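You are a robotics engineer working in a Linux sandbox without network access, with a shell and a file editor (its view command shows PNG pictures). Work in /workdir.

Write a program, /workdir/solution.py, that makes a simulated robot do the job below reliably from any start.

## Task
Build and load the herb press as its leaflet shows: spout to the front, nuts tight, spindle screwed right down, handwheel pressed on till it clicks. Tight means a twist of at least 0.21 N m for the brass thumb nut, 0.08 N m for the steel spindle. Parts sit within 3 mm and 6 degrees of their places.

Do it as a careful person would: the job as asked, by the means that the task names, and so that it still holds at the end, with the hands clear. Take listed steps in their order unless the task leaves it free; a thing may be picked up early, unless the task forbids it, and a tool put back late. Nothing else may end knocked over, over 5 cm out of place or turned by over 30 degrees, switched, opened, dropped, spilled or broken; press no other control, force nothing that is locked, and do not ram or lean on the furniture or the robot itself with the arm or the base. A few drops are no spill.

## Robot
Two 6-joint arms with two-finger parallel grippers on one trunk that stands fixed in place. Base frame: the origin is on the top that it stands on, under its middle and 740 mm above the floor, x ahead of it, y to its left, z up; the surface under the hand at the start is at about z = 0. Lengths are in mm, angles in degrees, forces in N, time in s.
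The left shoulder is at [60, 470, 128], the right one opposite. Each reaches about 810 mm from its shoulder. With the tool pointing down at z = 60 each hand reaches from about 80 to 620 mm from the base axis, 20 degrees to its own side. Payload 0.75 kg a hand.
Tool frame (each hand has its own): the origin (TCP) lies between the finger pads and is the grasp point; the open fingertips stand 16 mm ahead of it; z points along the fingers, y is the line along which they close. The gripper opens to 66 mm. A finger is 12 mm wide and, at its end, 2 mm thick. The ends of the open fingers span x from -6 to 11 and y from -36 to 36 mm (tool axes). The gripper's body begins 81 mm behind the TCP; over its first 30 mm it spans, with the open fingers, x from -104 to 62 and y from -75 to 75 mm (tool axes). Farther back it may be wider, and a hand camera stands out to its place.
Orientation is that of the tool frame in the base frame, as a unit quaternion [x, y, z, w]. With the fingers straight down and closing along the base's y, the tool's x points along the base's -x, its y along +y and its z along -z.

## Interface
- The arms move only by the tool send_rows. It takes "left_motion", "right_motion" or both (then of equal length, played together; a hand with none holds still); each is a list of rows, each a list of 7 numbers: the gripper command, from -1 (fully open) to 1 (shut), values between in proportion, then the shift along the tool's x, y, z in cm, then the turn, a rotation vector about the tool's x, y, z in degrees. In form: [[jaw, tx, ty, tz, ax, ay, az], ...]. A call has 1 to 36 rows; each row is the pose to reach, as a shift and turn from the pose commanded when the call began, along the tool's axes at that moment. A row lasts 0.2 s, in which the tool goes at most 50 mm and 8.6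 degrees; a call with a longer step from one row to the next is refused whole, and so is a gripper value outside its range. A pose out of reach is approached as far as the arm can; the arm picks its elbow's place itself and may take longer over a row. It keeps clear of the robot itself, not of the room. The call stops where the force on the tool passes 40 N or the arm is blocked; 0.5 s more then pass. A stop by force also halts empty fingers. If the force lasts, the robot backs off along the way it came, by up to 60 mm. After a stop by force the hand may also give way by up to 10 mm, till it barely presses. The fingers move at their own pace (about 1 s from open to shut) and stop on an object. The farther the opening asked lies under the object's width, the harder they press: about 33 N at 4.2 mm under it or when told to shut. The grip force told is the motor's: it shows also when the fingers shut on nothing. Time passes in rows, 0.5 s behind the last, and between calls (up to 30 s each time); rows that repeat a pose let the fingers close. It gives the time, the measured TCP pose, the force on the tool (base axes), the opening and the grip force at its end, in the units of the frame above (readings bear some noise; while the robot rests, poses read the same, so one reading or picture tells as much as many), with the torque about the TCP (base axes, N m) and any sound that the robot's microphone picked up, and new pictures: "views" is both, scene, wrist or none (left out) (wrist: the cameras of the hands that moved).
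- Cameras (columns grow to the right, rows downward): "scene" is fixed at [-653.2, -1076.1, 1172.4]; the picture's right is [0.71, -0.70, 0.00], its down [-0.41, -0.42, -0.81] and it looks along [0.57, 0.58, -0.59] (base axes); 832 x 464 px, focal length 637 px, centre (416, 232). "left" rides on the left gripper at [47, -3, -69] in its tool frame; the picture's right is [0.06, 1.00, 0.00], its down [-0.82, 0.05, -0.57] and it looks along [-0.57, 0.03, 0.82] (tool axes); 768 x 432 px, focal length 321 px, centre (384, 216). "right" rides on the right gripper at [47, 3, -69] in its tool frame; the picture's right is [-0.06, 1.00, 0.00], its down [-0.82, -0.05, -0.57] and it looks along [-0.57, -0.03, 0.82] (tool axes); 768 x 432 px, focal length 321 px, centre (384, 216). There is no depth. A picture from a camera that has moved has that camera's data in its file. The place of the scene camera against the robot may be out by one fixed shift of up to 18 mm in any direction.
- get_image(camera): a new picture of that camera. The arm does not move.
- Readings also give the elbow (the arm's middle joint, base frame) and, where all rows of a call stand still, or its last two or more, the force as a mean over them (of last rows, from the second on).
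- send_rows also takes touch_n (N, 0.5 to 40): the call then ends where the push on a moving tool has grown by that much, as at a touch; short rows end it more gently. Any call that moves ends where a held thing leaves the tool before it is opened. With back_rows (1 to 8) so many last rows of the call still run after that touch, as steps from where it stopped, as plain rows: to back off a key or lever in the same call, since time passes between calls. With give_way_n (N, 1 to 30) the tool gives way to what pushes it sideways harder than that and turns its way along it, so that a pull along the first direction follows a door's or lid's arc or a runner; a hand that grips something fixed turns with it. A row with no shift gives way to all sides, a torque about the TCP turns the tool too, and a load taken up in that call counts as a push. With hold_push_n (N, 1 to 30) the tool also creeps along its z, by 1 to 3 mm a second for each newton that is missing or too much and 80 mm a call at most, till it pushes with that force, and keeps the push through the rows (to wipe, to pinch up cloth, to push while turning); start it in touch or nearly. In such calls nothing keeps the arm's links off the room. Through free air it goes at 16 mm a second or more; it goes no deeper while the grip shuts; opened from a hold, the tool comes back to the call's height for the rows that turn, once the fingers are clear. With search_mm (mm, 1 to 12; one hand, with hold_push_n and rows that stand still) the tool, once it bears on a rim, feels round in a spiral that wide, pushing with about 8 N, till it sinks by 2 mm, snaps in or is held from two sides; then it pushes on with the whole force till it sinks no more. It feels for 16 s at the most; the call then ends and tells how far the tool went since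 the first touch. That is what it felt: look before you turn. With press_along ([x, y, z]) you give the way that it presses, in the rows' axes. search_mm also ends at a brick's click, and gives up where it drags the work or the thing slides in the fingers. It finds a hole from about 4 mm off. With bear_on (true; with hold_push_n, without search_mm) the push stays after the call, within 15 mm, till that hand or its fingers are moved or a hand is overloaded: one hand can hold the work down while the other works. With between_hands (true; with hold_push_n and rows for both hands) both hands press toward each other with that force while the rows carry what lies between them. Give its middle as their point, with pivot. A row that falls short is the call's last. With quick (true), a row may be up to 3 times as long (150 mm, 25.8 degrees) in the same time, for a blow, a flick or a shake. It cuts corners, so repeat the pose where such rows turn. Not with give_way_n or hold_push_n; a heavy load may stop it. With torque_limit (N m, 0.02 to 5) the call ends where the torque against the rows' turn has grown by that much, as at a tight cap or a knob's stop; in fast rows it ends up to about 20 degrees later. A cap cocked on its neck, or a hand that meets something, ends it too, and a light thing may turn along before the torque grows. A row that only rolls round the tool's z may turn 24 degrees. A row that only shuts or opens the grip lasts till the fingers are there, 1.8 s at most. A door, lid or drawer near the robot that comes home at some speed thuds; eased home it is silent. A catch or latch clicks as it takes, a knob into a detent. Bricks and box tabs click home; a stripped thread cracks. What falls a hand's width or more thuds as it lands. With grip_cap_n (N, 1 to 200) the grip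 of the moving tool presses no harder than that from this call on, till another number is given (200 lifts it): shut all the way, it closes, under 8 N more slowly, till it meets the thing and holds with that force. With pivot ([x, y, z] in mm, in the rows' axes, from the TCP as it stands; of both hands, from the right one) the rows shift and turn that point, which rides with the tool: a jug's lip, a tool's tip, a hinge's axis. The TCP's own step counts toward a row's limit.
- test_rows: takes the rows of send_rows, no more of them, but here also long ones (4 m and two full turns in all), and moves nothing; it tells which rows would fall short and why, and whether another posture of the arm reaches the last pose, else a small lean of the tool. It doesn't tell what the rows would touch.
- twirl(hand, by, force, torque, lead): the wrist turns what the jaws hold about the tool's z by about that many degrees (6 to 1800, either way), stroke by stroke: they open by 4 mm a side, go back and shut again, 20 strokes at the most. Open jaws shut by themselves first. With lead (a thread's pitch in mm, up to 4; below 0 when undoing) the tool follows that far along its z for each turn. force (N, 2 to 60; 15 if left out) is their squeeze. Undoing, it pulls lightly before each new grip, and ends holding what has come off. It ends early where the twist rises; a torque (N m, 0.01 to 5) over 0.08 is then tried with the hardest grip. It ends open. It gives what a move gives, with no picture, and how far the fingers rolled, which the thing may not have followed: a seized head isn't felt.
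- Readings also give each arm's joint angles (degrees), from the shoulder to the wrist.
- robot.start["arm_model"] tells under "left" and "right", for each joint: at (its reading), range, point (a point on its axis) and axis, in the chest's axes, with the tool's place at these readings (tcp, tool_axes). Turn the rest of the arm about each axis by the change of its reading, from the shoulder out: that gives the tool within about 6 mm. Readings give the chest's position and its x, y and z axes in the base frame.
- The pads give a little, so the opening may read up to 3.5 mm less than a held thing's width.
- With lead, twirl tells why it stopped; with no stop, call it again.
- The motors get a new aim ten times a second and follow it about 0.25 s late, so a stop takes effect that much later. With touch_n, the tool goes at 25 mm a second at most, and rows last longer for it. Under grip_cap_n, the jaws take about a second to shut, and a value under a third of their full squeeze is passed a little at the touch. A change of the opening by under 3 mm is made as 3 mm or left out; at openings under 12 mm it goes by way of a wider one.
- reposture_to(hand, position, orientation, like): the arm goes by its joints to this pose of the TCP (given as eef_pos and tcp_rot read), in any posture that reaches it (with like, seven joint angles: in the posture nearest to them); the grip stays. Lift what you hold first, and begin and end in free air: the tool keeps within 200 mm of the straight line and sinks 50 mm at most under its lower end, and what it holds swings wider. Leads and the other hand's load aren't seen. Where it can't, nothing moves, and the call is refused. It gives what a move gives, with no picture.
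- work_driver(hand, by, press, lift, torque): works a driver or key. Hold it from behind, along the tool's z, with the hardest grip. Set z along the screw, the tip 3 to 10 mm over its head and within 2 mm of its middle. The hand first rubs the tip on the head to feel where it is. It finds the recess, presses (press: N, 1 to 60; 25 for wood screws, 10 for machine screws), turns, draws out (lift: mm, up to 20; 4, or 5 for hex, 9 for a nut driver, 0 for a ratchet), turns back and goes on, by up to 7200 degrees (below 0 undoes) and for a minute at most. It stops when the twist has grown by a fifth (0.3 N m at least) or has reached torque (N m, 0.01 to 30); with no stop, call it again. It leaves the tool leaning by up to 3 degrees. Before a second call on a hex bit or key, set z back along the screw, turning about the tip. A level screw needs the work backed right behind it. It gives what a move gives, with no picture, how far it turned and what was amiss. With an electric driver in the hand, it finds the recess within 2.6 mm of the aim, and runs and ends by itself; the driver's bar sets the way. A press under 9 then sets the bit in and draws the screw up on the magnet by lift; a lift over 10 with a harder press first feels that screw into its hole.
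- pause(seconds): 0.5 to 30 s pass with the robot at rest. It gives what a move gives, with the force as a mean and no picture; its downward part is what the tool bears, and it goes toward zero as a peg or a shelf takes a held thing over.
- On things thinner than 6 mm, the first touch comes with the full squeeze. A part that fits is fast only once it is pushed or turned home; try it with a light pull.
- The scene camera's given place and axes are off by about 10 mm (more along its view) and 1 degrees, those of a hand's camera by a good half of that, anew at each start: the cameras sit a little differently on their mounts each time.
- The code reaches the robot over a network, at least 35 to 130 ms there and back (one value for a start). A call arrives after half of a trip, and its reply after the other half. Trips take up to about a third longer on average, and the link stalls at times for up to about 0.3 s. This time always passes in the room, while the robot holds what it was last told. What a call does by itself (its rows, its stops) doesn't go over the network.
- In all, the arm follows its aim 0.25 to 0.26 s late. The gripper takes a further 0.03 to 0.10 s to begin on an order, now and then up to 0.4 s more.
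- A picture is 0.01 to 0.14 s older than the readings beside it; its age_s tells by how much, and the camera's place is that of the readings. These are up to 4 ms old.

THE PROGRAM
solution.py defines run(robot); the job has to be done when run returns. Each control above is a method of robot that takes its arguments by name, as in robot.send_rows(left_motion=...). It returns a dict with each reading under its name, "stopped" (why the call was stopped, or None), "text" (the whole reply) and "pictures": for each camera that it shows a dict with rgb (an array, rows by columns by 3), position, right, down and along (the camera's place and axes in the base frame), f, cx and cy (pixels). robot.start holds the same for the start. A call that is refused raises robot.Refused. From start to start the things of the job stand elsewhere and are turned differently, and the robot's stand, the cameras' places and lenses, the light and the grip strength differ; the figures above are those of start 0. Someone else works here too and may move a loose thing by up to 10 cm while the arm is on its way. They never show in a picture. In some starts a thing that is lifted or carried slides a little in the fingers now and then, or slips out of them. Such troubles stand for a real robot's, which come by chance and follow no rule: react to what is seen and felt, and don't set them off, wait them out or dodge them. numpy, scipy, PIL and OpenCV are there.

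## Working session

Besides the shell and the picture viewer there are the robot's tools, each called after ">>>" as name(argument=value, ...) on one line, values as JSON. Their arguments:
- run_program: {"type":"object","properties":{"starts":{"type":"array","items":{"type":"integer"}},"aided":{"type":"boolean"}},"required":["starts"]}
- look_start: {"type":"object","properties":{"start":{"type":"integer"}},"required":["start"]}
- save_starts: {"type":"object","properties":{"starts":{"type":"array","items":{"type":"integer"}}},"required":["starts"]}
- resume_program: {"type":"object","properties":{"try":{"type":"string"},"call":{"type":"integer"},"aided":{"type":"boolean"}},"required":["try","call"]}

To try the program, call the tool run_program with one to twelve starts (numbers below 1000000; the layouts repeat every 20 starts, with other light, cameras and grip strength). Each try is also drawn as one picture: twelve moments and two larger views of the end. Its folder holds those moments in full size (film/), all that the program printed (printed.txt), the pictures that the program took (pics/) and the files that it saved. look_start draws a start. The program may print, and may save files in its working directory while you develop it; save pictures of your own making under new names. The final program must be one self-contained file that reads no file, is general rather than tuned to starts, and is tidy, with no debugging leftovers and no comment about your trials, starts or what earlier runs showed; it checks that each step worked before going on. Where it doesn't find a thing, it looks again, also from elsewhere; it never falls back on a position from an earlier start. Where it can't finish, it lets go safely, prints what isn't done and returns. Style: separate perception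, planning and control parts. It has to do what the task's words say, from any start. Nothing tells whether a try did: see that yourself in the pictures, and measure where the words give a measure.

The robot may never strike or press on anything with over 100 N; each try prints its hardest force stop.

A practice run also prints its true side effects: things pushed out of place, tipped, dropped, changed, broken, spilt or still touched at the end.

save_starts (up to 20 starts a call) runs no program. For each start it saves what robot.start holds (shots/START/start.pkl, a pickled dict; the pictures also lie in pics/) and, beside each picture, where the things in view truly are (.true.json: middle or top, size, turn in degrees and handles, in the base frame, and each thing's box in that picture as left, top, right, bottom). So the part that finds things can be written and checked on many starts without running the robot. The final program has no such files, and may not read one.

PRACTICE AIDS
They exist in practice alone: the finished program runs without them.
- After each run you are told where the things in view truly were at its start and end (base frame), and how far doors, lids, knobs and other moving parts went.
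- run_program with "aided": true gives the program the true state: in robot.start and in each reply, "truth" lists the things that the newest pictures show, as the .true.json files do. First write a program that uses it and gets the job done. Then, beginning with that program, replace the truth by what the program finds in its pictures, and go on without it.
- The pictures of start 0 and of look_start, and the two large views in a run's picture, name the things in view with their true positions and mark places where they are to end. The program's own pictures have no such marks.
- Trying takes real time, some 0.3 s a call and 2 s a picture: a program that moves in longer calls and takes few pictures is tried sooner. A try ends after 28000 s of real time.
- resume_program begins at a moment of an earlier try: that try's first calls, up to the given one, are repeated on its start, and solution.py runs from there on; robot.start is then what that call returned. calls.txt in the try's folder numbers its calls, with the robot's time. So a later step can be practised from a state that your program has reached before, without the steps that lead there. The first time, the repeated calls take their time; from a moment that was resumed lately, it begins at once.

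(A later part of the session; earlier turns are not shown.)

```bash
cd /workdir && cat src/c2_calibration.py src/e_control.py
```

```text
# ======================================================================================
# Perception: where a hand truly is
# ======================================================================================

def find_mount(picture, side, gap):
    """The pose of a hand's camera in the tool frame, from where it sees the fingers."""
    view = View(picture, camera_mount(side))
    fit = fit_bodies(view, [Body(finger_shape(round(gap, 1)))], view.eye, spread(4, 0.4), width=9)
    return inverse(fit.motion) @ view.pose, fit.score


class Calibration:
    """Learns from sightings of the press where a tool truly is at given joint readings.

    Its parameters are the joints' offsets, the sag of four joints under the hand's weight,
    a shift of the whole arm and a displacement of the tool. What they leave unexplained is
    kept as a local correction that fades with the change of posture and with age.
    """

    PRIOR = np.r_[np.array([1.2, 1.0, 1.0, 2.8, 2.0, 2.8]) * DEG, np.full(4, 0.5 * DEG),
                  12, 12, 1.0, 0.35, 0.35, 0.6, 0.15 * DEG, 0.15 * DEG]
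    LOCAL_JOINTS = np.array([0.04, 0.06, 0.06, 0.1, 0.1, 0.1]) * DEG
    LOCAL_REACH, MEMORY = 0.3, 36

    def __init__(self, linkage):
        self.linkage = linkage
        self.values = np.zeros(len(self.PRIOR))
        self.sightings = []
        self._weights, self._inverse, self._slopes, self._local = np.zeros(0), np.zeros((0, 0)), [], []

    def _levers(self, q):
        pose, points, axes = self.linkage.chain(q)
        torques = np.cross(UP, pose[:3, 3] - 100 * pose[:3, 2] - points[1:5])
        return (torques * axes[1:5]).sum(axis=1) / 300

    def _offsets(self, q):
        return self.values[:6] + np.r_[0, self.values[6:10] * self._levers(q), 0]

    def _tool(self):
        return frame(self.values[13:16], rot_exp([*self.values[16:18], 0]))

    def _modelled(self, q):
        return shifted(self.linkage.forward(q + self._offsets(q)) @ self._tool(), self.values[10:13])

    def _slope(self, q):
        """The tool's twist for a change of each parameter."""
        joints, axes = self.linkage.jacobian(q), self.linkage.forward(q)[:3, :3]
        tool = np.block([[axes, np.zeros((3, 2))], [np.zeros((3, 3)), axes[:, :2]]])
        return np.hstack([joints, joints[:, 1:5] * self._levers(q), np.eye(6)[:, :3], tool])

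    def _local_root(self, q):
        return np.hstack([self.linkage.jacobian(q) * self.LOCAL_JOINTS, 0.25 * np.eye(6)[:, :3]])

    def _local_link(self, q, age):
        """The covariance of the local correction at q with that at each sighting."""
        postures = np.array([sighting[0] for sighting in self.sightings])
        ages = np.arange(len(postures))[::-1]
        near = np.exp(-0.5 * ((postures - q) ** 2).sum(axis=1) / self.LOCAL_REACH ** 2 - np.abs(ages - age) / 12)
        return (self._local_root(q) @ np.vstack(self._local).T) * np.repeat(near, 6)

    def _correction(self, q):
        return self._local_link(q, 0) @ self._weights if self.sightings else np.zeros(6)

    def pose(self, q):
        return displaced(self._modelled(q), self._correction(q))

    def rough_joints(self, pose):
        """The joint readings for a true pose, to within a few millimetres."""
        return self.linkage.solve(shifted(pose, -self.values[10:13])) - self.values[:6]

    def joints(self, pose):
        """The joint readings at which the tool truly has this pose."""
        q = self.rough_joints(pose)
        for _ in range(2):
            plain = shifted(displaced(pose, -self._correction(q)), -self.values[10:13]) @ inverse(self._tool())
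            q = self.linkage.solve(plain) - self._offsets(q)
        return q

    def doubt(self, q):
        """The covariance of the tool's pose at these readings."""
        slope, root = self._slope(q) * self.PRIOR, self._local_root(q)
        cov = slope @ slope.T + root @ root.T
        if self.sightings:
            link = slope @ self._slopes.T + self._local_link(q, 0)
            cov = cov - link @ self._inverse @ link.T
        return cov + spread(0.3, 0.08)

    def add(self, q, pose, information):
        """Takes in a sighting: the tool's true pose at readings q, and how well it was seen."""
        noise = np.linalg.inv(0.1 * information + np.linalg.inv(spread(100, 30))) + spread(0.12, 0.05)
        self.sightings.append((q, pose, noise))
        if len(self.sightings) > self.MEMORY:
            del self.sightings[self.MEMORY // 3]
        self._solve()

    def _solve(self):
        postures, poses, noises = zip(*self.sightings)
        self._slopes = np.vstack([self._slope(q) * self.PRIOR for q in postures])
        self._local = [self._local_root(q) for q in postures]
        local = np.vstack([self._local_link(q, len(postures) - 1 - i) for i, q in enumerate(postures)])
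        self._inverse = np.linalg.inv(self._slopes @ self._slopes.T + local + linalg.block_diag(*noises))
        for _ in range(3):
            misses = np.concatenate([twist_between(self._modelled(q), pose) for q, pose in zip(postures, poses)])
            self._weights = self._inverse @ (misses + self._slopes @ (self.values / self.PRIOR))
            self.values = self.PRIOR * (self._slopes.T @ self._weights)

    def move_world(self, shift):
        """Follows a shift of the frame in which the sightings were given."""
        self.sightings = [(q, shifted(pose, shift), noise) for q, pose, noise in self.sightings]
        if self.sightings:
            self._solve()
# ======================================================================================
# Control: moving a soft arm with friction in its joints
# ======================================================================================

class Arm:
    """One arm. Poses given to it and told by it are true ones, in the frame of the table."""

    ROW_SHIFT, ROW_TURN, ROWS = 48.0, 8.3 * DEG, 20
    JUMPS = np.array([0.09, 0.16, 0.16, 0.12, 0.15, 0.15]) * DEG

    def __init__(self, robot, side):
        self.robot, self.side = robot, side
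        start = robot.start
        self.linkage = Linkage(np.add(start["chest position"], start["arm_model"][side]["point"][1]))
        self.calibration = Calibration(self.linkage)
        self.mount = camera_mount(side)
        self.jaw = -1.0
        self.lead_trim = {True: np.zeros(6), False: np.zeros(6)}
        self._read(start)
        self._guess_aim()

    # ---- readings

    def _read(self, reply):
        self.reply = reply
        angles = np.delete(reply[f"{self.side}_joint angles"], 2) * DEG
        q = angles * ([-1, 1, 1, -1, 1, -1] if self.side == "left" else 1)
        pose = frame(reply[f"{self.side}_eef_pos"], Rotation.from_quat(reply[f"{self.side}_tcp_rot"]).as_matrix())
        weights = np.r_[np.full(3, 1 / 0.08), np.full(3, 1 / (0.06 * DEG))]
        slope = np.vstack([self.linkage.jacobian(q) * weights[:, None], np.eye(6) / (0.035 * DEG)])
        miss = np.r_[twist_between(self.linkage.forward(q), pose) * weights, np.zeros(6)]
        self.q = q + np.linalg.lstsq(slope, miss, rcond=None)[0]
        self.gap = float(reply[f"{self.side}_finger_gap"])

    @property
    def pose(self):
        return self.calibration.pose(self.q)

    @property
    def heard(self):
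        return self.reply["text"].lower()

    def hand(self):
        return Body(hand_shape(round(self.gap)), self.pose)

    def look(self):
        picture = self.robot.get_image(camera=self.side)["pictures"][self.side]
        return View(picture, self.pose @ self.mount, [Body(finger_shape(round(self.gap)), self.pose)])

    # ---- the motors' aim

    def _lead(self, q, rising):
        """How far the aim has to be ahead of a joint to keep it turning against weight and friction."""
        load = np.hypot(*(self.linkage.forward(q)[:2, 3] - self.linkage.shoulder[:2])) / 490
        sag = np.array([0, 1.1 * load, 0.45, 0, 0, 0])
        friction = np.array([0.13, 0.35 + 0.42 * load, 0.3, 0.12, 0.22, 0.22])
        trim = np.where(rising, self.lead_trim[True], self.lead_trim[False])
        return (np.where(rising, friction, -friction) - sag) * DEG + trim

    def _guess_aim(self):
        self.aim = self.q + (self._lead(self.q, True) + self._lead(self.q, False)) / 2
        self.aim_known = False

    def renew_aim(self):
        """After a call that ended early, gives the motors an aim that is known again."""
        if not self.aim_known:
            pose = self.linkage.forward(self.aim)
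            try:
                self._read(self.robot.reposture_to(
                    hand=self.side, position=pose[:3, 3].tolist(),
                    orientation=Rotation.from_matrix(pose[:3, :3]).as_quat().tolist(),
                    like=self.reply[f"{self.side}_joint angles"]))
                self.aim_known = True
            except self.robot.Refused:
                pass

    def _steps(self, start, end, pace=1.0):
        """The postures from start to end that are a row's length apart."""
        for count in itertools.count(1):
            path = np.linspace(start, end, count + 1)
            poses = [self.linkage.forward(q) for q in path]
            twists = np.array([twist_between(a, b) for a, b in zip(poses, poses[1:])])
            if (np.linalg.norm(twists[:, :3], axis=1).max() < pace * self.ROW_SHIFT
                    and np.linalg.norm(twists[:, 3:], axis=1).max() < pace * self.ROW_TURN
                    and np.abs(path[1] - path[0]).max() < 14 * DEG):
                return list(path[1:])

    def send(self, aims, **options):
        """Sends the motors along these aims; tells whether they were all played."""
        aims = [q for a, b in zip([self.aim, *aims], aims) for q in self._steps(a, b)]
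        for first in range(0, len(aims), self.ROWS):
            origin, rows = inverse(self.linkage.forward(self.aim)), []
            for aim in aims[first:first + self.ROWS]:
                step = origin @ self.linkage.forward(aim)
                rows.append([self.jaw, *(step[:3, 3] / 10).tolist(), *(rot_log(step[:3, :3]) / DEG).tolist()])
            self._read(self.robot.send_rows(**{f"{self.side}_motion": rows}, **options))
            self.aim = aim
            if self.reply["stopped"] or np.abs(self.aim - self.q).max() > 8 * DEG:
                self._guess_aim()
                return False
        return True

    def follow(self, path, learn=0.5, rest=1, **options):
        """Takes the joints through these readings, with the aim leading each by its friction."""
        aims, aim, last = [], self.aim, self.q
        moved, rising = np.zeros(6, bool), np.zeros(6, bool)
        for q in path:
            turning = np.abs(q - last) > 0.02 * DEG
            rising, moved = np.where(turning, q > last, rising), moved | turning
            aim, last = np.where(turning, q + self._lead(q, rising), aim), np.where(turning, q, last)
            aims.append(aim)
        if not self.send(aims + [aim] * rest, **options):
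            return False
        short = np.clip(last - self.q, -0.6 * DEG, 0.6 * DEG)
        for way in (True, False):
            self.lead_trim[way] = np.clip(self.lead_trim[way] + learn * short * (moved & (rising == way)), -DEG, DEG)
        return True

    # ---- moves

    def swing(self, postures, pace=0.9):
        """Moves through free air, joint by joint, from posture to posture."""
        self.renew_aim()
        return self.follow([q for a, b in zip([self.q, *postures], postures) for q in self._steps(a, b, pace)], 0.3)

    def glide(self, pose, step=20.0, learn=0.3, **options):
        """Moves the tool along a straight line."""
        start, twist = self.pose, twist_between(self.pose, pose)
        count = int(max(np.linalg.norm(twist[:3]) / step, np.linalg.norm(twist[3:]) / (5 * DEG))) + 1
        poses = [displaced(start, twist * (k + 1) / count) for k in range(count)]
        return self.follow([self.calibration.joints(p) for p in poses], learn, **options)

    def settle(self, pose, point=None, across=0.5, along=1.0, turn=0.7, tries=8):
        """Nudges single joints till a point that rides with the tool is where the pose puts it.

        across and along bound its level and upright error in mm, turn the tool's in degrees.
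        """
        point = np.zeros(3) if point is None else point
        weights = 1 / np.array([across, across, along, turn * DEG, turn * DEG, turn * DEG])
        for attempt in range(tries + 1):
            now = self.pose
            miss = weights * np.r_[carry(pose, point) - carry(now, point), twist_between(now, pose)[3:]]
            if max(np.hypot(*miss[:2]), abs(miss[2]), np.linalg.norm(miss[3:])) < 1:
                return True
            if attempt < tries:
                slope = self.linkage.jacobian(self.q, carry(now, point)) * weights[:, None]
                self.follow([self.q + self._best_nudge(slope, miss)], learn=0.7, rest=0)
        return False

    def _best_nudge(self, slope, miss):
        """The turn of a few joints that leaves the least error, their jumps counted in."""
        best, lowest = np.zeros(6), np.inf
        for chosen in itertools.product((False, True), repeat=6):
            chosen = np.array(chosen)
            if chosen.any():
                columns = slope[:, chosen]
                turns = np.linalg.solve(columns.T @ columns + np.eye(chosen.sum()) / (3 * DEG) ** 2, columns.T @ miss)
                cost = ((columns @ turns - miss) ** 2).sum() + 0.5 * ((columns * self.JUMPS[chosen]) ** 2).sum()
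                if cost < lowest:
                    best, lowest = np.zeros(6), cost
                    best[chosen] = turns
        return best

    def set_gap(self, gap, **options):
        """Opens or shuts the fingers while the arm stands still."""
        self.jaw = float(np.clip(1 - 2 * gap / FULL_GAP, -1, 1))
        self.send([self.aim] * 2, **options)
```

```bash
cd /workdir && cat dev/core.py dev/partfit.py dev/x_collect.py dev/x_survey.py dev/plot.py dev/build.py dev/sheet.py tab.py; python3 tab.py | head -80
```

```text
import pickle,sys,glob,json
for f in sorted(glob.glob('/workdir/src/*.py')): exec(compile(open(f).read(),f,'exec'))
from plot import *
np.set_printoptions(precision=2,suppress=True,linewidth=200)
def campose(p):
    R=Rotation.from_matrix(np.array([p['right'],p['down'],p['along']]).T).as_matrix()
    return frame(p['position'],R)
def toolpose(r,h): return frame(r[h+'_eef_pos'],Rotation.from_quat(r[h+'_tcp_rot']).as_matrix())
def draw(view,bodies,blockers=(),z=2,crop=None,text=''):
    im=cv2.resize(view.rgb[:,:,::-1].clip(0,255).astype('u1'),None,fx=z,fy=z,interpolation=cv2.INTER_CUBIC)
    e=outline(view,bodies,blockers)
    for p,t in zip(e.pixels,e.tints): cv2.circle(im,tuple((((p+.5)*z-.5)*8).astype(int)),6,(0,255,0) if t.any() else (255,0,255),-1,cv2.LINE_AA,3)
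    if crop is not None:
        if np.isscalar(crop):
            c=e.pixels.mean(0) if len(e) else np.array([384,216]); x=int(np.clip(c[0]-crop/2,0,768-crop));y=int(np.clip(c[1]-crop/2,0,432-crop));crop=(x,y,x+crop,y+crop)
        im=im[int(crop[1]*z):int(crop[1]*z)+int((crop[3]-crop[1])*z),int(crop[0]*z):int(crop[0]*z)+int((crop[2]-crop[0])*z)].copy()
    cv2.putText(im,text,(4,14),0,.5,(0,0,255),1,cv2.LINE_AA)
    return im
def calibrate_shape(build,par,free,groups,iters=4,sig=None,verbose=True):
    """groups: list of dict(views=[(view,arg)], pose=4x4 (world motion), pivot, cov). build(par,arg)->[Body]"""
    for it in range(iters):
        n=len(free);H=np.diag([1/(sig or {}).get(k,5.)**2 for k in free]);g=np.zeros(n);keep=[];rs=[]
        wid=[2.5,1.6,1.1,.8][min(it,3)]
        for G in groups:
            A=[];B=[];Y=[];W=[]
            for view,arg in G['views']:
                mk=lambda p:[b.moved(G['pose']) for b in build(p,arg)]
                bodies=mk(par);e=outline(view,bodies)
                if len(e)<8: continue
                off,st=edge_candidates(view,e,np.ceil(2.5*wid+1),.8)
                sh=st**2*np.exp(-.5*(off/wid)**2);w=sh.sum(1)/(sh.sum(1)+.12);aim=(sh*off).sum(1)/(sh.sum(1)+1e-9)
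                def pts(bs): return np.vstack([carry(b.pose,b.shape.edges(carry(inverse(b.pose),view.eye))[0]) for b in bs])
                cols=[]
                for k in free:
                    if k in('f','k1'):
                        d=e.pixels-view.centre
                        cols.append((d*e.normals).sum(1)*(.01 if k=='f' else .01*(d**2).sum(1)/view.focal**2)); continue
                    for eps in(1e-3,-1e-3):
                        P=pts(mk({**par,k:par[k]+eps}))
                        if len(P)==e.total: break
                    cols.append(((view.project(P[e.index])[0]-e.pixels)*e.normals).sum(1)/eps if len(P)==e.total else np.zeros(len(e)))
                A.append(np.einsum('ni,nij->nj',e.normals,pixel_jacobian(view,e.points,G['pivot'])));B.append(np.array(cols).T);Y.append(aim);W.append(w)
            if not A: keep.append(None);continue
            A,B,Y,W=map(np.concatenate,(A,B,Y,W));rs.append(np.sqrt((W*Y**2).sum()/W.sum()))
            Pi=np.linalg.inv(G['cov']);x=np.r_[carry(G['pose'],G['pivot'])-G['pivot'],rot_log(G['pose'][:3,:3])]
            Haa=(A.T*W)@A+Pi;Hab=(A.T*W)@B;ga=(A.T*W)@Y-Pi@x
            H+=(B.T*W)@B-Hab.T@np.linalg.solve(Haa,Hab);g+=(B.T*W)@Y-Hab.T@np.linalg.solve(Haa,ga);keep.append((Haa,Hab,ga))
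        d=np.linalg.solve(H,g);ex={}
        for k,v in zip(free,d):
            if k in('f','k1'): ex[k]=round(v,3)
            else: par[k]+=v
        for G,K in zip(groups,keep):
            if K is not None: G['pose']=motion(np.linalg.solve(K[0],K[2]-K[1]@d),G['pivot'])@G['pose']
    sd=np.sqrt(np.diag(np.linalg.inv(H)))
    if verbose: print('rms',np.round(np.mean(rs),2),ex,' '.join(f'{k}={par[k]:.2f}({s:.2f})' for k,s in zip(free,sd) if k in par))
    return par

_old=View.slopes;_last=[]
def _slopes(self,blur):
    if self not in _last:
        _last.append(self)
        if len(_last)>6:_last.pop(0)._slopes.clear()
    return _old(self,blur)
View.slopes=_slopes
from crops import *
def lobed(S,r,amp,z,n=12):
    a=np.linspace(0,2*np.pi,120,endpoint=False);f=lambda a:np.c_[(r+amp*np.cos(n*a))*np.cos(a),(r+amp*np.cos(n*a))*np.sin(a),z+0*a]
    return S._add(f(a),unit(f(a+.001)-f(a)),True)
def pan(p):
    S=Shape(None,2.).solid(Tube(49,0,19.5,p['bore']),Tube(48,0,p['floor']),Tube(p['pr']-.3,0,p['pz']-.3),block((-70,-49),(-4,4),(p['sz']-4,p['sz']+4)))
    S.ring(p['R'],p['z']).ring(p['bore'],p['zi']).ring(p['fr'],p['floor']).ring(p['pr'],p['pz']).barrel(p['sr'],(-69,0,p['sz']),(-51,0,p['sz']))
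    return S
def sieve(p): return Shape((1,.7,-1.2)).drum(p['R'],0,10,p['bore']).solid(Tube(29,0,p['floor'],p['hole'])).ring(p['hole'],p['floor']).ring(p['fr'],p['floor'])
def cylinder(p): return Shape().solid(Tube(25.3,0,59,23.6)).ring(p['R'],60).ring(p['bore'],p['zi']).ring(p['br'],0)
def ram(p): return Shape().solid(Tube(p['R'],0,p['z']),Tube(p['sr'],0,29.2)).ring(p['R'],p['z']).ring(p['tr'],30).barrel(p['sr'],(0,0,10),(0,0,29)).ring(p['sr'],p['z'])
def bag(p): return Shape((-.3,-.6,-1)).solid(Tube(p['R'],1,p['z'])).ring(p['R'],p['z']).ring(p['R2'],p['z0']).barrel(p['R'],(0,0,4),(0,0,17))
def divider(p): return Shape((1,1,1)).solid(Tube(p['R'],p['z0'],p['z'])).ring(p['R'],p['z']).ring(p['R'],p['z0'])
def pillar(p): return Shape((-1,-1,-1)).solid(Tube(p['R'],0,p['z'],p['m'])).ring(p['R'],p['z']).ring(p['m'],98).barrel(p['R'],(0,0,1),(0,0,97)).ring(p['R'],p['z0'])
def nut(p): return Shape((1,.7,-1.2),1.).drum(p['R'],p['z0'],p['z'],p['m'])
def spindle(p):
    S=Shape(None,1.).drum(p['R'],p['c0'],p['c1']).solid(Tube(p['sr'],60,74),Tube(p['tr'],p['t0'],50),Tube(p['pr'],1,30))
    return S.ring(p['top'],75).barrel(p['sr'],(0,0,65),(0,0,74)).barrel(p['tr'],(0,0,28),(0,0,47)).barrel(p['pr'],(0,0,3),(0,0,22)).ring(p['tip'],p['tz'])
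def handwheel(p):
    S=Shape((1,-1,-.5)).solid(Tube(p['R']-p['a'],p['z0'],p['z']),Tube(p['T']-p['a'],1,18))
    lobed(S,p['R'],p['a'],p['z']);lobed(S,p['T'],p['a'],18);return lobed(S,p['R'],p['a'],p['z0'])
def crossbeam(p):
    S=Shape((-1,0,1),2.).slab((-p['w'],p['w']),(-p['l'],p['l']),(p['z0'],18))
    return S.ring(p['c'],18,tinted=False).ring(p['h'],18,(0,p['y']),False).ring(p['h'],18,(0,-p['y']),False)
P=dict(pan=dict(R=49,z=19,bore=46,zi=19,floor=3,fr=44,pr=3,pz=9,sr=5.5,sz=13),sieve=dict(R=30,bore=27,floor=3,hole=4.7,fr=27),cylinder=dict(R=25.5,bore=23.5,zi=58.5,br=23.5),
 ram=dict(R=22.5,z=8,sr=8,tr=7.2),bag=dict(R=21.5,z=19,R2=21.5,z0=3),divider=dict(R=22,z=5.3,z0=.7),pillar=dict(R=9,z=97.5,m=6,z0=.5),nut=dict(R=13.7,z0=.5,z=14.6,m=3.7),
 spindle=dict(R=12.7,c0=48,c1=63,sr=4.6,tr=5.5,t0=25,pr=4.7,top=3.7,tip=3.5,tz=0),handwheel=dict(R=26.7,a=.8,z=16,T=25,z0=1),crossbeam=dict(w=14,l=88,z0=1,c=6.5,h=5,y=72))
FIX=dict(pan=['z'],sieve=[],cylinder=[],ram=[],bag=['z'],divider=['z'],pillar=['z'],nut=['z'],spindle=['t0','tz'],handwheel=[],crossbeam=[])
def truthpose(t):
    n=t['name'].split()[-1];c=np.array(t['centre'],float);y=t['yaw']*DEG
    if t['tilt']>20:
        return None
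    c[2]=t['foot_top_z'][0];R=rot_z(y+(np.pi/2 if n in('pan','crossbeam') else 0))
    if n=='pan': c+=R[:,0]*10.5
    return frame(c,R)
if __name__=='__main__':
  ALL=[l for s in(0,4,7) for l in load(f'008_start{s}')];ims=[]
  for n in sys.argv[1:]:
    groups=[];build=globals()[n];out=[]
    for l in ALL:
        if l['tag']!=n:continue
        T=truthpose(l['truth']);v=mkview(l)
        if T is None: starts=[frame(l['truth']['centre'],rot_z(a*DEG)@rot_y(81*DEG))@frame((0,0,-37.5)) for a in range(0,360,15)]
        else: starts=[T@frame(rotation=rot_z(a*DEG)) for a in((0,7.5,15,22.5) if n=='handwheel' else (0,))]
        sp=spread((3,3,1),(.25,.25,3) if T is not None else (2,2,6))
        f,T=max(((fit_bodies(v,[Body(build(P[n]),T)],T[:3,3],sp,width=4),T) for T in starts),key=lambda x:x[0].score)
        out.append((round(f.score,2),*twist_between(T,f.motion@T)[:3].round(1).tolist()))
        if f.score>.25: v.relocate(inverse(f.motion@T));groups.append(dict(views=[(v,None)],pose=frame(),pivot=np.zeros(3),cov=spread((2,2,.7),(.25,.25,3) if l['truth']['tilt']<20 else 3)))
    print(n,'score',np.array(out)[:,0],'mean off',np.median(out,0)[1:])
    for rep in range(2):calibrate_shape(lambda p,a:[Body(build(p))],P[n],[k for k in P[n] if k not in FIX[n]],groups,iters=5,verbose=rep)
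    for G in (groups[0],groups[len(groups)//2 if n=='spindle' else -1]):
        v=G['views'][0][0];B=Body(build(P[n]),G['pose']);e=outline(v,[B]);s=np.ptp(e.pixels,axis=0).max()*1.2;c=(e.pixels.max(0)+e.pixels.min(0))/2;z=380/s
        im=cv2.warpAffine(v.rgb[:,:,::-1],np.array([[1/z,0,c[0]-s/2],[0,1/z,c[1]-s/2]]),(380,380),flags=cv2.INTER_CUBIC|cv2.WARP_INVERSE_MAP)
        for p,t in zip(e.pixels,e.tints):cv2.circle(im,tuple(((p-c+s/2)*z*8).astype(int)),7,(0,255,0) if t.any() else (255,0,255),-1,cv2.LINE_AA,3)
        ims.append(im)
  grid(ims,5)
import pickle
def base_bodies():
    p=dict(hx=57.2,hy=94.0,top=12.,z0=2.5,lx=11.7,ly=115.3,lz=3.8,by=105.7,br=4.6,bz=6.6,rod=72.,rr=3.76,rz=141.5,rt=3.06,pin=37.76,pr=3.,pz=19.)
    S=Shape((-1,0,1),2.5)
    S.slab((-p['hx'],p['hx']),(-p['hy'],p['hy']),(p['z0'],p['top']))
    for s in(-1,1):
        S.solid(block((-p['lx'],p['lx']),(s*p['hy'],s*p['ly']),(0,p['lz'])))
        for z in (0,p['lz']):
            S.line((-p['lx'],s*p['ly'],z),(p['lx'],s*p['ly'],z))
            for x in(-1,1):S.line((x*p['lx'],s*p['ly'],z),(x*p['lx'],s*(p['hy']+1),z))
    T=Shape(None,1.5)
    for s in(-1,1):
        T.ring(p['br'],p['bz'],(0,s*p['by']))
        T.solid(Tube(p['rr'],p['top'],p['rz']-1,at=(0,s*p['rod']))).barrel(p['rr'],(0,s*p['rod'],13),(0,s*p['rod'],137)).ring(p['rt'],p['rz'],(0,s*p['rod']))
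        for x in(-1,1):
            at=(x*p['pin'],s*p['pin']);T.solid(Tube(p['pr'],p['top'],p['pz'],at=at)).ring(p['pr'],p['top'],at).barrel(p['pr'],(*at,12),(*at,17))
    return [Body(S),Body(T)]
def ori(yaw,pitch=0): return rot_z(yaw*DEG)@rot_y(-pitch*DEG)@FINGERS_DOWN
def viewpose(A,c,pitch,dist,daz=0,roll=0):
    az=np.degrees(np.arctan2(*(c-A.linkage.shoulder)[1::-1]))+daz
    Q=ori(az,pitch)@rot_z(roll*DEG);a=18*DEG
    return frame(c-Q@np.array([-np.sin(a),0,np.cos(a)])*dist-Q@np.array([47,0,-69]),Q)
def run(robot):
    rng=np.random.default_rng(0);LOG=[];ST=[]
    arms={h:Arm(robot,h) for h in('left','right')}
    truth={(t['name'],tuple(t['centre'])):t for t in robot.start['truth']}
    beam=[t for t in truth.values() if 'crossbeam' in t['name']][0]['centre']
    by={406:50,156:-50,139:50,167:-50}[int(beam[0])];B=frame((350,by,0));base=[b.moved(B) for b in base_bodies()]
    for h,A in arms.items():
        A.mount,sc=find_mount(robot.start['pictures'][h],h,A.gap)
    def park(A): A.swing([A.calibration.joints(frame((280,np.sign(A.linkage.shoulder[1])*420,270),ori(0)))])
    def snap(A,tag,seek):
        v=A.look();T=A.pose;f=NO_FIT
        if seek:
            f=fit_bodies(v,base,T[:3,3],A.calibration.doubt(A.q)*2,width=9 if len(A.calibration.sightings)<2 else 4,tries=4)
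            if f.score>.4 and f.count>100: A.calibration.add(A.q,inverse(f.motion)@T,f.information)
        LOG.append(dict(tag=tag,h=A.side,q=A.q,T=T,pic=dict(rgb=v.rgb,f=v.focal,cx=384,cy=216),mount=A.mount,gap=A.gap,score=f.score,motion=f.motion,info=f.information,B=B))
    def goto(A,T):
        q=A.calibration.joints(T);up=shifted(T,(0,0,max(200-T[2,3],0)));qu=A.calibration.joints(up)
        if min(A.linkage.slack(q),A.linkage.slack(qu))<0: return False
        if A.pose[2,3]<195: A.glide(shifted(A.pose,(0,0,200-A.pose[2,3])),step=35)
        A.swing([qu]);
        if T[2,3]<200:A.glide(T,step=30)
        return True
    park(arms['right'])
    for h,A in arms.items():
        c=B[:3,3]+[0,0,40]
        for pitch,dist,daz,roll in ((0,270,0,0),(-8,250,0,60),(10,250,15,-60),(25,280,-15,0),(0,240,-10,120),(5,240,10,-120),(40,300,0,0),(15,240,0,30)):
            if goto(A,viewpose(A,c,pitch,dist,daz,roll)): snap(A,'base',True)
        for k in range(14):
            T=frame(B[:3,3]+[rng.uniform(-40,0),rng.uniform(-10,10)+np.sign(A.linkage.shoulder[1])*rng.uniform(30,72),rng.uniform(175,195)],ori(np.sign(-A.linkage.shoulder[1])*45+rng.uniform(-30,30),rng.uniform(0,5)))
            if A.linkage.slack(A.calibration.joints(T))<0: continue
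            A.swing([A.calibration.joints(shifted(T,(0,0,8)))]);A.glide(T,step=10);E=[twist_between(A.pose,T)]
            for i in range(8):
                A.settle(T,across=.3,tries=1);E.append(twist_between(A.pose,T))
            A.glide(shifted(T,(0,0,-4)),step=2);E.append(twist_between(A.pose,shifted(T,(0,0,-4))))
            ST.append(E)
        for pitch,dist,roll in((0,120,0),(40,125,0)):
            if goto(A,viewpose(A,B[:3,3]+[0,np.sign(A.linkage.shoulder[1])*72,141],pitch,dist,0,roll)): snap(A,'rod',True)
        for t in truth.values():
            n=t['name'].split()[-1];c=np.array(t['centre'],float)
            if n not in('pan','cylinder','ram','bag','sieve','divider','handwheel','spindle','crossbeam','nut','pillar','board') or (c[1]>40)!=(h=='left'): continue
            if n=='pillar':c[2]+=35
            if n in('spindle','cylinder') and c[2]>20:c[2]+=20
            far={'pan':150,'crossbeam':190,'board':260,'pillar':130,'nut':125}.get(n,120)
            for pitch,dist,roll in((-8,far,0),(0,far,70),(22,far+25,0)):
                T=viewpose(A,c,pitch,dist,0,roll)
                if n in('nut','board','sieve','divider','spindle') and T[2,3]<75:T=viewpose(A,c,pitch,dist+20,0,roll)
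                if np.hypot(T[0,3]-350,abs(T[1,3]-by)-72)<110 and T[2,3]<90:T=viewpose(A,c,pitch,dist+60,0,roll)
                if n=='nut':T=viewpose(A,c,pitch-8,165,0,0 if roll==0 else 40)
                if goto(A,T): snap(A,n,False);LOG[-1]['truth']=t
        if A.pose[2,3]<195: A.glide(shifted(A.pose,(0,0,200-A.pose[2,3])),step=35)
        park(A)
        print(h,np.round([l['score'] for l in LOG if l['h']==h and l['score']],2),np.round(A.calibration.values[:10]/DEG,2),np.round(A.calibration.values[10:16],1))
    pickle.dump((LOG,ST),open('log.pkl','wb'))
    ST=np.array(ST);print('lat',np.median(np.hypot(ST[...,0],ST[...,1]),0).round(2),'z',np.median(abs(ST[...,2]),0).round(2))
import pickle
def ori(yaw,pitch=0,roll=0): return rot_z(yaw*DEG)@rot_y(-pitch*DEG)@FINGERS_DOWN@rot_z(roll*DEG)
def run(robot):
    LOG=[];TR={}
    arms={h:Arm(robot,h) for h in('left','right')}
    def park(A): A.swing([A.calibration.joints(frame((270,np.sign(A.linkage.shoulder[1])*450,270),ori(0)))])
    def snap(A,tag):
        r=robot.get_image(camera=A.side);p=r['pictures'][A.side]
        for t in r.get('truth',[]):TR[t['name'],tuple(t['centre'])]=t
        LOG.append(dict(tag=tag,h=A.side,q=A.q,pic=dict(rgb=p['rgb'],f=p['f'],cx=p['cx'],cy=p['cy']),gap=A.gap))
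    park(arms['right'])
    for h,A in arms.items():
        s=np.sign(A.linkage.shoulder[1])
        for x,y,z,yaw,pitch,roll in((130,230,270,0,-6,0),(240,240,280,0,0,0),(340,260,280,0,5,0),(420,240,290,0,20,0),(340,90,290,-10,25,0),(290,60,260,-30,0,0),(170,70,260,-20,0,0),(340,130,250,-60,0,-60),(330,100,240,-60,0,70)):
            q=A.calibration.joints(frame((x,s*y,z),ori(s*yaw,pitch,s*roll)))
            if A.linkage.slack(q)<0: print('skip',x,y);continue
            A.swing([q]);snap(A,'survey')
        park(A)
    pickle.dump((LOG,list(TR.values()),{h:dict(robot.start['pictures'][h]) for h in arms}),open('log.pkl','wb'))
import cv2,numpy as np
COL=[(200,0,0),(0,0,220),(0,150,0),(150,0,150),(0,150,200),(100,100,100)]
def panel(series,title='',W=320,H=230,line=False):
    im=np.full((H,W,3),255,'u1')
    X=np.concatenate([np.asarray(s[0],float) for s in series]);Y=np.concatenate([np.asarray(s[1],float) for s in series])
    x0,x1,y0,y1=X.min(),X.max()+1e-9,Y.min(),Y.max()+1e-9
    fx=lambda x:int(10+(x-x0)/(x1-x0)*(W-20));fy=lambda y:int(H-15-(y-y0)/(y1-y0)*(H-35))
    if x0<0<x1:cv2.line(im,(fx(0),0),(fx(0),H),(200,200,200))
    if y0<0<y1:cv2.line(im,(0,fy(0)),(W,fy(0)),(200,200,200))
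    for k,(x,y) in enumerate(series):
        pts=[(fx(a),fy(b)) for a,b in zip(x,y)]
        for p in pts: cv2.circle(im,p,2,COL[k%6],-1)
        if line: cv2.polylines(im,[np.array(pts)],False,COL[k%6])
    cv2.putText(im,f'{title} y[{y0:.2f},{y1:.2f}]',(5,12),0,.42,0);cv2.putText(im,f'x[{x0:.1f},{x1:.1f}]',(5,H-3),0,.42,0)
    cv2.rectangle(im,(0,0),(W-1,H-1),0)
    return im
def grid(ims,n,path='pics/a.png'):
    ims=list(ims)
    while len(ims)%n: ims.append(np.zeros_like(ims[0]))
    cv2.imwrite(path,np.vstack([np.hstack(ims[i:i+n]) for i in range(0,len(ims),n)]))
import glob,sys
parts=[open(f).read().rstrip('\n') for f in sorted(glob.glob('/workdir/src/*.py'))]
for f in sys.argv[1:]: parts.append(open(f).read().rstrip('\n'))
open('/workdir/solution.py','w').write('\n\n\n'.join(parts)+'\n')
compile(open('/workdir/solution.py').read(),'s','exec')
import pickle,cv2,numpy as np,sys
L,T,S=pickle.load(open(f'runs/009_start{sys.argv[1]}/log.pkl','rb'))
ims=[cv2.resize(l['pic']['rgb'][::-1,::-1,::-1],(480,270),interpolation=cv2.INTER_AREA) for l in L][:18]
while len(ims)%4:ims.append(0*ims[0])
cv2.imwrite('pics/a.png',np.vstack([np.hstack(ims[i:i+4]) for i in range(0,len(ims),4)]))
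import json,pickle,numpy as np
for s in range(20):
    T={}
    for c in ['scene','left','right']:
        for t in json.load(open(f'shots/{s}/pics/000_{c}.true.json'))['things']:
            T[(t['name'],tuple(t['centre']))]=t
    d=pickle.load(open(f'shots/{s}/start.pkl','rb'))
    print('==',s,'cam',d['pictures']['scene']['position'],d['pictures']['scene']['f'],d['pictures']['left']['f'],d['pictures']['right']['f'],d['left_eef_pos'],d['right_eef_pos'],d['chest position'], d['arm_model']['left']['point'][1], d['arm_model']['right']['point'][1])
    print('   ','; '.join(f"{k[0].split()[-1]} {int(k[1][0])},{int(k[1][1])},{int(k[1][2])} y{int(t['yaw'])}" for k,t in sorted(T.items())))
== 0 cam [ -653.2 -1076.1  1172.4] 637.4 320.6 320.6 [272.4, 94.7, 275.5] [326.5, -133.3, 275.3] [0.1, -0.1, 128.0] [60.0, 470.0, 0.0] [60.0, -470.0, 0.0]
    pillar 483,273,59 y-92; pillar 485,330,59 y-92; crossbeam 406,-154,9 y-103; sieve 348,334,27 y-92; nut 419,289,18 y-92; nut 420,339,18 y-92; pan 142,-177,10 y-128; sprayer 280,-405,46 y-59; bag 474,65,10 y128; bag 475,-361,10 y-87; cylinder 261,-24,30 y30; handwheel 176,199,9 y58; ram 305,-103,15 y4; spindle 425,234,47 y-92; divider 346,254,25 y-92; board 409,287,20 y-92
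== 1 cam [-568.1  899.6 1264.1] 637.4 320.6 320.6 [281.7, 61.6, 275.0] [296.3, -192.3, 276.4] [-0.1, 0.1, 127.9] [60.0, 470.0, 0.0] [60.0, -470.0, 0.0]
    pillar 441,326,59 y-81; pillar 450,270,59 y-81; crossbeam 182,-58,9 y-10; sieve 306,306,27 y-81; nut 370,331,18 y69; nut 384,274,18 y-81; pan 245,-232,10 y-160; sprayer 280,-455,46 y-59; bag 368,-176,10 y-155; bag 397,-267,10 y109; cylinder 106,23,30 y-101; handwheel 183,135,9 y-26; ram 468,-10,15 y61; spindle 400,222,47 y-81; divider 318,227,25 y-81; board 374,270,20 y-81
== 2 cam [164.  761.2 620.6] 547.9 320.6 320.6 [275.4, 85.3, 275.4] [267.4, -107.6, 312.2] [0.1, 0.1, 128.1] [60.0, 470.0, 0.0] [60.0, -470.0, 0.0]
    pillar 466,324,59 y-89; pillar 467,267,59 y-89; crossbeam 186,44,9 y166; sieve 329,321,27 y-89; nut 401,330,18 y-89; nut 402,280,18 y-89; pan 250,-125,10 y26; sprayer 280,-405,46 y-59; bag 399,-289,10 y134; bag 467,-159,10 y-123; cylinder 463,43,30 y-40; handwheel 214,151,9 y165; ram 462,-59,15 y-113; spindle 411,226,47 y-89; divider 331,241,25 y-89; board 392,277,20 y-89
== 3 cam [-146.2 -370.8  927.8] 599.3 320.6 320.6 [332.7, 117.6, 274.9] [319.3, -150.9, 275.6] [-0.1, 0.1, 127.8] [60.0, 470.0, 0.0] [60.0, -470.0, 0.0]
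    pillar 472,333,59 y-80; pillar 482,277,59 y-80; crossbeam 139,-79,9 y101; sieve 337,310,27 y-80; nut 407,329,18 y-80; nut 416,280,18 y-80; pan 461,59,10 y170; sprayer 280,-405,46 y-59; bag 221,-127,10 y-120; bag 469,-159,10 y-103; cylinder 299,-123,30 y78; handwheel 145,192,9 y-36; ram 531,-228,15 y-165; spindle 449,152,11 y135; divider 351,231,25 y-80; board 406,276,20 y-80
== 4 cam [104.8 790.1 404.7] 637.4 320.6 320.6 [277.6, 79.2, 295.6] [284.3, -210.7, 321.0] [-0.2, -0.1, 128.1] [60.0, 470.0, 0.0] [60.0, -470.0, 0.0]
    pillar 486,195,59 y-91; pillar 487,252,59 y-91; crossbeam 156,-43,9 y-166; sieve 350,254,27 y-91; nut 421,210,18 y-91; nut 422,260,18 y-91; pan 245,-270,10 y-75; sprayer 280,-505,46 y-59; bag 437,-384,10 y149; bag 473,-22,10 y-35; cylinder 475,-244,30 y81; handwheel 229,175,9 y-65; ram 460,-170,15 y88; spindle 425,103,11 y-86; divider 348,174,25 y-91; board 411,208,20 y-91
== 5 cam [-403.   891.  1416.3] 637.4 320.6 320.6 [277.2, 79.5, 275.5] [308.2, -172.2, 306.7] [-0.1, 0.0, 128.2] [60.0, 470.0, 0.0] [60.0, -470.0, 0.0]
    pillar 461,243,59 y-96; pillar 467,300,59 y-96; crossbeam 182,73,9 y126; sieve 331,315,27 y-96; nut 398,264,18 y-96; nut 403,314,18 y-96; pan 199,-193,10 y-20; sprayer 280,-405,46 y-59; bag 408,-123,10 y23; bag 482,-35,10 y118; cylinder 342,-210,30 y-147; handwheel 197,285,9 y57; ram 472,-229,15 y-92; spindle 400,210,47 y-96; divider 322,236,25 y-96; board 388,263,20 y-96
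== 6 cam [-384.6  834.2 1516.7] 637.4 320.6 320.6 [315.2, 160.1, 276.0] [273.2, -92.4, 275.3] [-0.1, 0.1, 128.1] [60.0, 470.0, 0.0] [60.0, -470.0, 0.0]
    pillar 468,290,59 y-93; pillar 471,347,59 y-93; crossbeam 99,134,9 y-118; sieve 334,355,27 y-93; nut 404,308,18 y-93; nut 407,357,18 y-93; pan 251,-208,10 y-121; bag 378,-180,10 y-112; bag 541,-202,10 y-27; cylinder 330,-324,30 y-93; leaflet 640,111,133 y-90; handwheel 216,166,9 y114; ram 241,-75,15 y10; spindle 409,253,47 y-93; divider 330,275,25 y-93; board 394,306,20 y-93
== 7 cam [  84.2  255.3 1042.1] 530.3 320.6 320.6 [277.6, 78.8, 275.1] [304.0, -179.9, 317.1] [-0.1, 0.0, 127.9] [60.0, 470.0, 0.0] [60.0, -470.0, 0.0]
    pillar 460,276,59 y-88; pillar 462,219,59 y-88; crossbeam 167,-78,9 y142; sieve 323,272,27 y-88; nut 397,231,18 y-88; nut 414,283,18 y-145; pan 284,-278,10 y-105; bag 463,42,10 y150; bag 483,-365,10 y-111; cap 245,350,20 y-90; cylinder 432,-239,30 y-92; handwheel 119,101,9 y160; ram 549,-258,15 y149; spindle 407,177,47 y-88; divider 326,192,25 y-88; board 387,229,20 y-88
== 8 cam [-187.6 -562.4 1184.5] 637.4 320.6 320.6 [286.3, 207.3, 276.1] [277.8, -77.0, 274.9] [-0.0, 0.1, 128.1] [60.0, 470.0, 0.0] [60.0, -470.0, 0.0]
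    pillar 435,318,59 y-90; pillar 435,375,59 y-90; crossbeam 141,209,9 y-165; sieve 298,375,27 y-90; nut 370,332,18 y-90; nut 370,382,18 y-90; pan 220,-142,10 y123; sprayer 280,-355,46 y-59; bag 227,58,10 y-94; bag 405,-138,10 y160; cylinder 110,103,30 y-93; handwheel 125,309,9 y64; ram 516,-169,15 y3; spindle 379,278,47 y-90; divider 299,295,25 y-90; board 360,330,20 y-90
== 9 cam [-399.4  997.3 1342.8] 637.4 320.6 320.6 [267.0, 110.6, 311.5] [267.6, -107.9, 303.8] [0.1, 0.1, 127.9] [60.0, 470.0, 0.0] [60.0, -470.0, 0.0]
    pillar 431,317,59 y-77; pillar 444,262,59 y-77; crossbeam 116,2,9 y112; sieve 298,287,27 y-77; nut 361,324,18 y-68; nut 377,261,18 y-77; pan 251,-168,10 y88; sprayer 280,-405,46 y-59; bag 410,-263,10 y-80; bag 476,39,10 y80; cylinder 464,-146,30 y-18; handwheel 100,161,9 y-36; ram 380,-179,15 y-128; spindle 397,210,47 y-77; divider 315,209,25 y-77; board 368,257,20 y-77
== 10 cam [-202.3  839.6 1558.6] 637.4 320.6 320.6 [271.4, 99.4, 313.1] [300.2, -185.6, 276.6] [-0.0, -0.1, 128.1] [60.0, 470.0, 0.0] [60.0, -470.0, 0.0]
    pillar 476,285,59 y-94; pillar 480,341,59 y-94; crossbeam 225,-25,9 y-107; sieve 343,350,27 y-94; nut 412,303,18 y-94; nut 415,353,18 y-94; pan 459,-84,10 y-4; sprayer 230,-405,46 y34; sprayer 280,-405,46 y-59; bag 324,-271,10 y31; bag 359,-165,10 y-124; cylinder 232,-262,30 y130; handwheel 228,264,9 y-25; ram 597,-223,15 y165; spindle 444,187,11 y-104; divider 338,271,25 y-94
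== 11 cam [  97.3  264.4 1041.9] 513.6 320.6 320.6 [331.9, 120.4, 274.9] [321.6, -145.2, 275.4] [0.0, -0.1, 128.0] [60.0, 470.0, 0.0] [60.0, -470.0, 0.0]
    pillar 464,377,59 y-88; pillar 466,320,59 y-88; crossbeam 186,62,9 y-69; sieve 327,371,27 y-88; nut 399,382,18 y-88; nut 401,332,18 y-88; pan 225,-193,10 y175; sprayer 280,-405,46 y-59; bag 362,-328,10 y-53; bag 469,-71,10 y-167; cylinder 394,-164,30 y-42; handwheel 222,220,9 y133; ram 474,-214,15 y1; spindle 411,278,47 y-88; divider 330,292,25 y-88; board 391,329,20 y-88
== 12 cam [-245.9 -962.2  877.2] 637.4 320.6 320.6 [326.4, 133.4, 275.7] [325.2, -138.2, 275.6] [-0.1, -0.0, 128.2] [60.0, 470.0, 0.0] [60.0, -470.0, 0.0]
    pillar 434,366,59 y-71; pillar 453,312,59 y-71; crossbeam 153,-71,9 y154; sieve 305,323,27 y-71; nut 371,352,18 y-71; nut 387,305,18 y-71; pan 479,-254,10 y-165; sprayer 280,-405,46 y-59; bag 253,-201,10 y-83; bag 457,-27,10 y24; cylinder 232,85,30 y157; handwheel 99,191,9 y0; ram 347,-155,15 y5; spindle 412,256,47 y-71; divider 330,247,25 y-71; board 378,300,20 y-71
== 13 cam [ 55.7 831.6 692.6] 533.5 320.6 320.6 [330.8, 123.1, 275.4] [274.8, -88.7, 275.3] [-0.1, 0.3, 128.0] [60.0, 470.0, 0.0] [60.0, -470.0, 0.0]
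    pillar 464,356,59 y-105; pillar 479,411,59 y-105; crossbeam 298,-6,9 y0; sieve 347,448,27 y-105; nut 418,435,18 y-105; nut 424,382,18 y161; pan 449,-179,10 y-88; sprayer 230,-305,46 y34; sprayer 280,-305,46 y-59; bag 246,-76,10 y-77; bag 477,-55,10 y124; cylinder 477,230,30 y124; handwheel 154,293,9 y-33; ram 593,-144,15 y105; spindle 384,274,11 y43; divider 326,371,25 y-105
== 14 cam [-574.9  839.5 1351.6] 637.4 320.6 320.6 [324.5, 139.4, 275.4] [261.1, -123.2, 306.6] [-0.1, -0.1, 128.1] [60.0, 470.0, 0.0] [60.0, -470.0, 0.0]
    pillar 481,301,59 y-93; pillar 484,358,59 y-93; crossbeam 197,-18,9 y-132; sieve 347,364,27 y-93; nut 417,318,18 y-93; nut 420,368,18 y-93; pan 149,-259,10 y-77; sprayer 230,-405,46 y34; sprayer 280,-405,46 y-59; bag 454,-93,10 y-95; bag 476,27,10 y-39; cylinder 477,-176,30 y130; handwheel 165,196,9 y-158; ram 367,-115,15 y161; divider 343,284,25 y-93; board 407,316,20 y-93
== 15 cam [ -432.1 -1033.9  1314.5] 637.4 320.6 320.6 [396.6, 469.4, 297.4] [319.0, -316.4, 303.8] [-0.3, -0.2, 128.0] [60.0, 470.0, 0.0] [60.0, -470.0, 0.0]
    pillar 473,231,59 y-89; pillar 474,174,59 y-89; crossbeam 125,-114,9 y131; sieve 336,228,27 y-89; nut 407,237,18 y-89; nut 408,187,18 y-89; pan 266,-291,10 y-8; bag 460,-222,10 y53; bag 461,-132,10 y-180; cylinder 245,-83,30 y-166; handwheel 134,123,9 y156; ram 450,-314,15 y-2; spindle 418,133,47 y-89; divider 337,148,25 y-89; ball 395,430,19 y90; ball 470,430,19 y90
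== 16 cam [-185.9 -618.4  533.2] 555.1 320.6 320.6 [323.2, 142.7, 275.5] [319.0, -150.8, 275.3] [-0.1, 0.0, 128.1] [60.0, 470.0, 0.0] [60.0, -470.0, 0.0]
    pillar 439,336,59 y-81; pillar 448,279,59 y-81; crossbeam 180,43,9 y-104; sieve 303,313,27 y-81; nut 373,332,18 y-81; nut 382,283,18 y-81; pan 222,-222,10 y-67; sprayer 280,-405,46 y-59; bag 268,51,10 y-131; bag 647,-114,10 y-155; cylinder 456,22,30 y101; handwheel 167,186,9 y80; ram 393,-154,15 y75; spindle 398,231,47 y-81; divider 317,234,25 y-81; board 372,279,20 y-81
== 17 cam [-402.9 -702.6 1063.8] 637.4 320.6 320.6 [331.9, 253.9, 276.5] [300.5, -469.8, 324.7] [-0.1, -0.1, 128.0] [60.0, 470.0, 0.0] [60.0, -470.0, 0.0]
    pillar 432,448,59 y-80; pillar 442,392,59 y-80; crossbeam 145,138,9 y-9; sieve 297,423,27 y-80; nut 366,443,18 y-80; nut 375,394,18 y-80; pan 339,-120,10 y11; sprayer 230,-405,46 y96; sprayer 280,-405,46 y3; bag 444,23,10 y-137; bag 582,-168,10 y28; cylinder 291,6,30 y60; handwheel 170,305,9 y167; ram 192,-6,15 y-131; spindle 393,342,47 y-80; divider 311,344,25 y-80
== 18 cam [-39.5 816.1 659.2] 593.4 320.6 320.6 [317.8, 153.7, 275.5] [275.6, -85.2, 275.6] [0.0, 0.0, 128.1] [60.0, 470.0, 0.0] [60.0, -470.0, 0.0]
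    pillar 462,312,59 y-94; pillar 466,368,59 y-94; crossbeam 135,93,9 y-173; sieve 330,378,27 y-94; nut 398,330,18 y-94; nut 402,380,18 y-94; pan 145,-35,10 y85; bag 429,-296,10 y-157; bag 611,-239,10 y11; cylinder 463,-196,30 y-129; leaflet 615,98,133 y-89; handwheel 195,226,9 y-65; ram 457,3,15 y77; spindle 403,276,47 y-94; divider 324,298,25 y-94; board 388,329,20 y-94
== 19 cam [-59.9 616.7 878.4] 618.1 320.6 320.6 [396.5, 470.7, 293.0] [319.8, -269.1, 297.9] [-0.2, 0.1, 128.1] [60.0, 470.0, 0.0] [60.0, -470.0, 0.0]
    pillar 420,170,59 y-97; pillar 427,226,59 y-97; crossbeam 241,-76,9 y-98; sieve 291,243,27 y-97; nut 357,192,18 y-97; nut 363,241,18 y-97; pan 250,-328,10 y121; bag 410,-200,10 y80; bag 466,-27,10 y-23; cylinder 102,-76,30 y46; handwheel 138,109,9 y135; ram 492,-354,15 y101; spindle 359,137,47 y-97; divider 281,164,25 y-97; ball 395,430,19 y90; ball 470,430,19 y90
```

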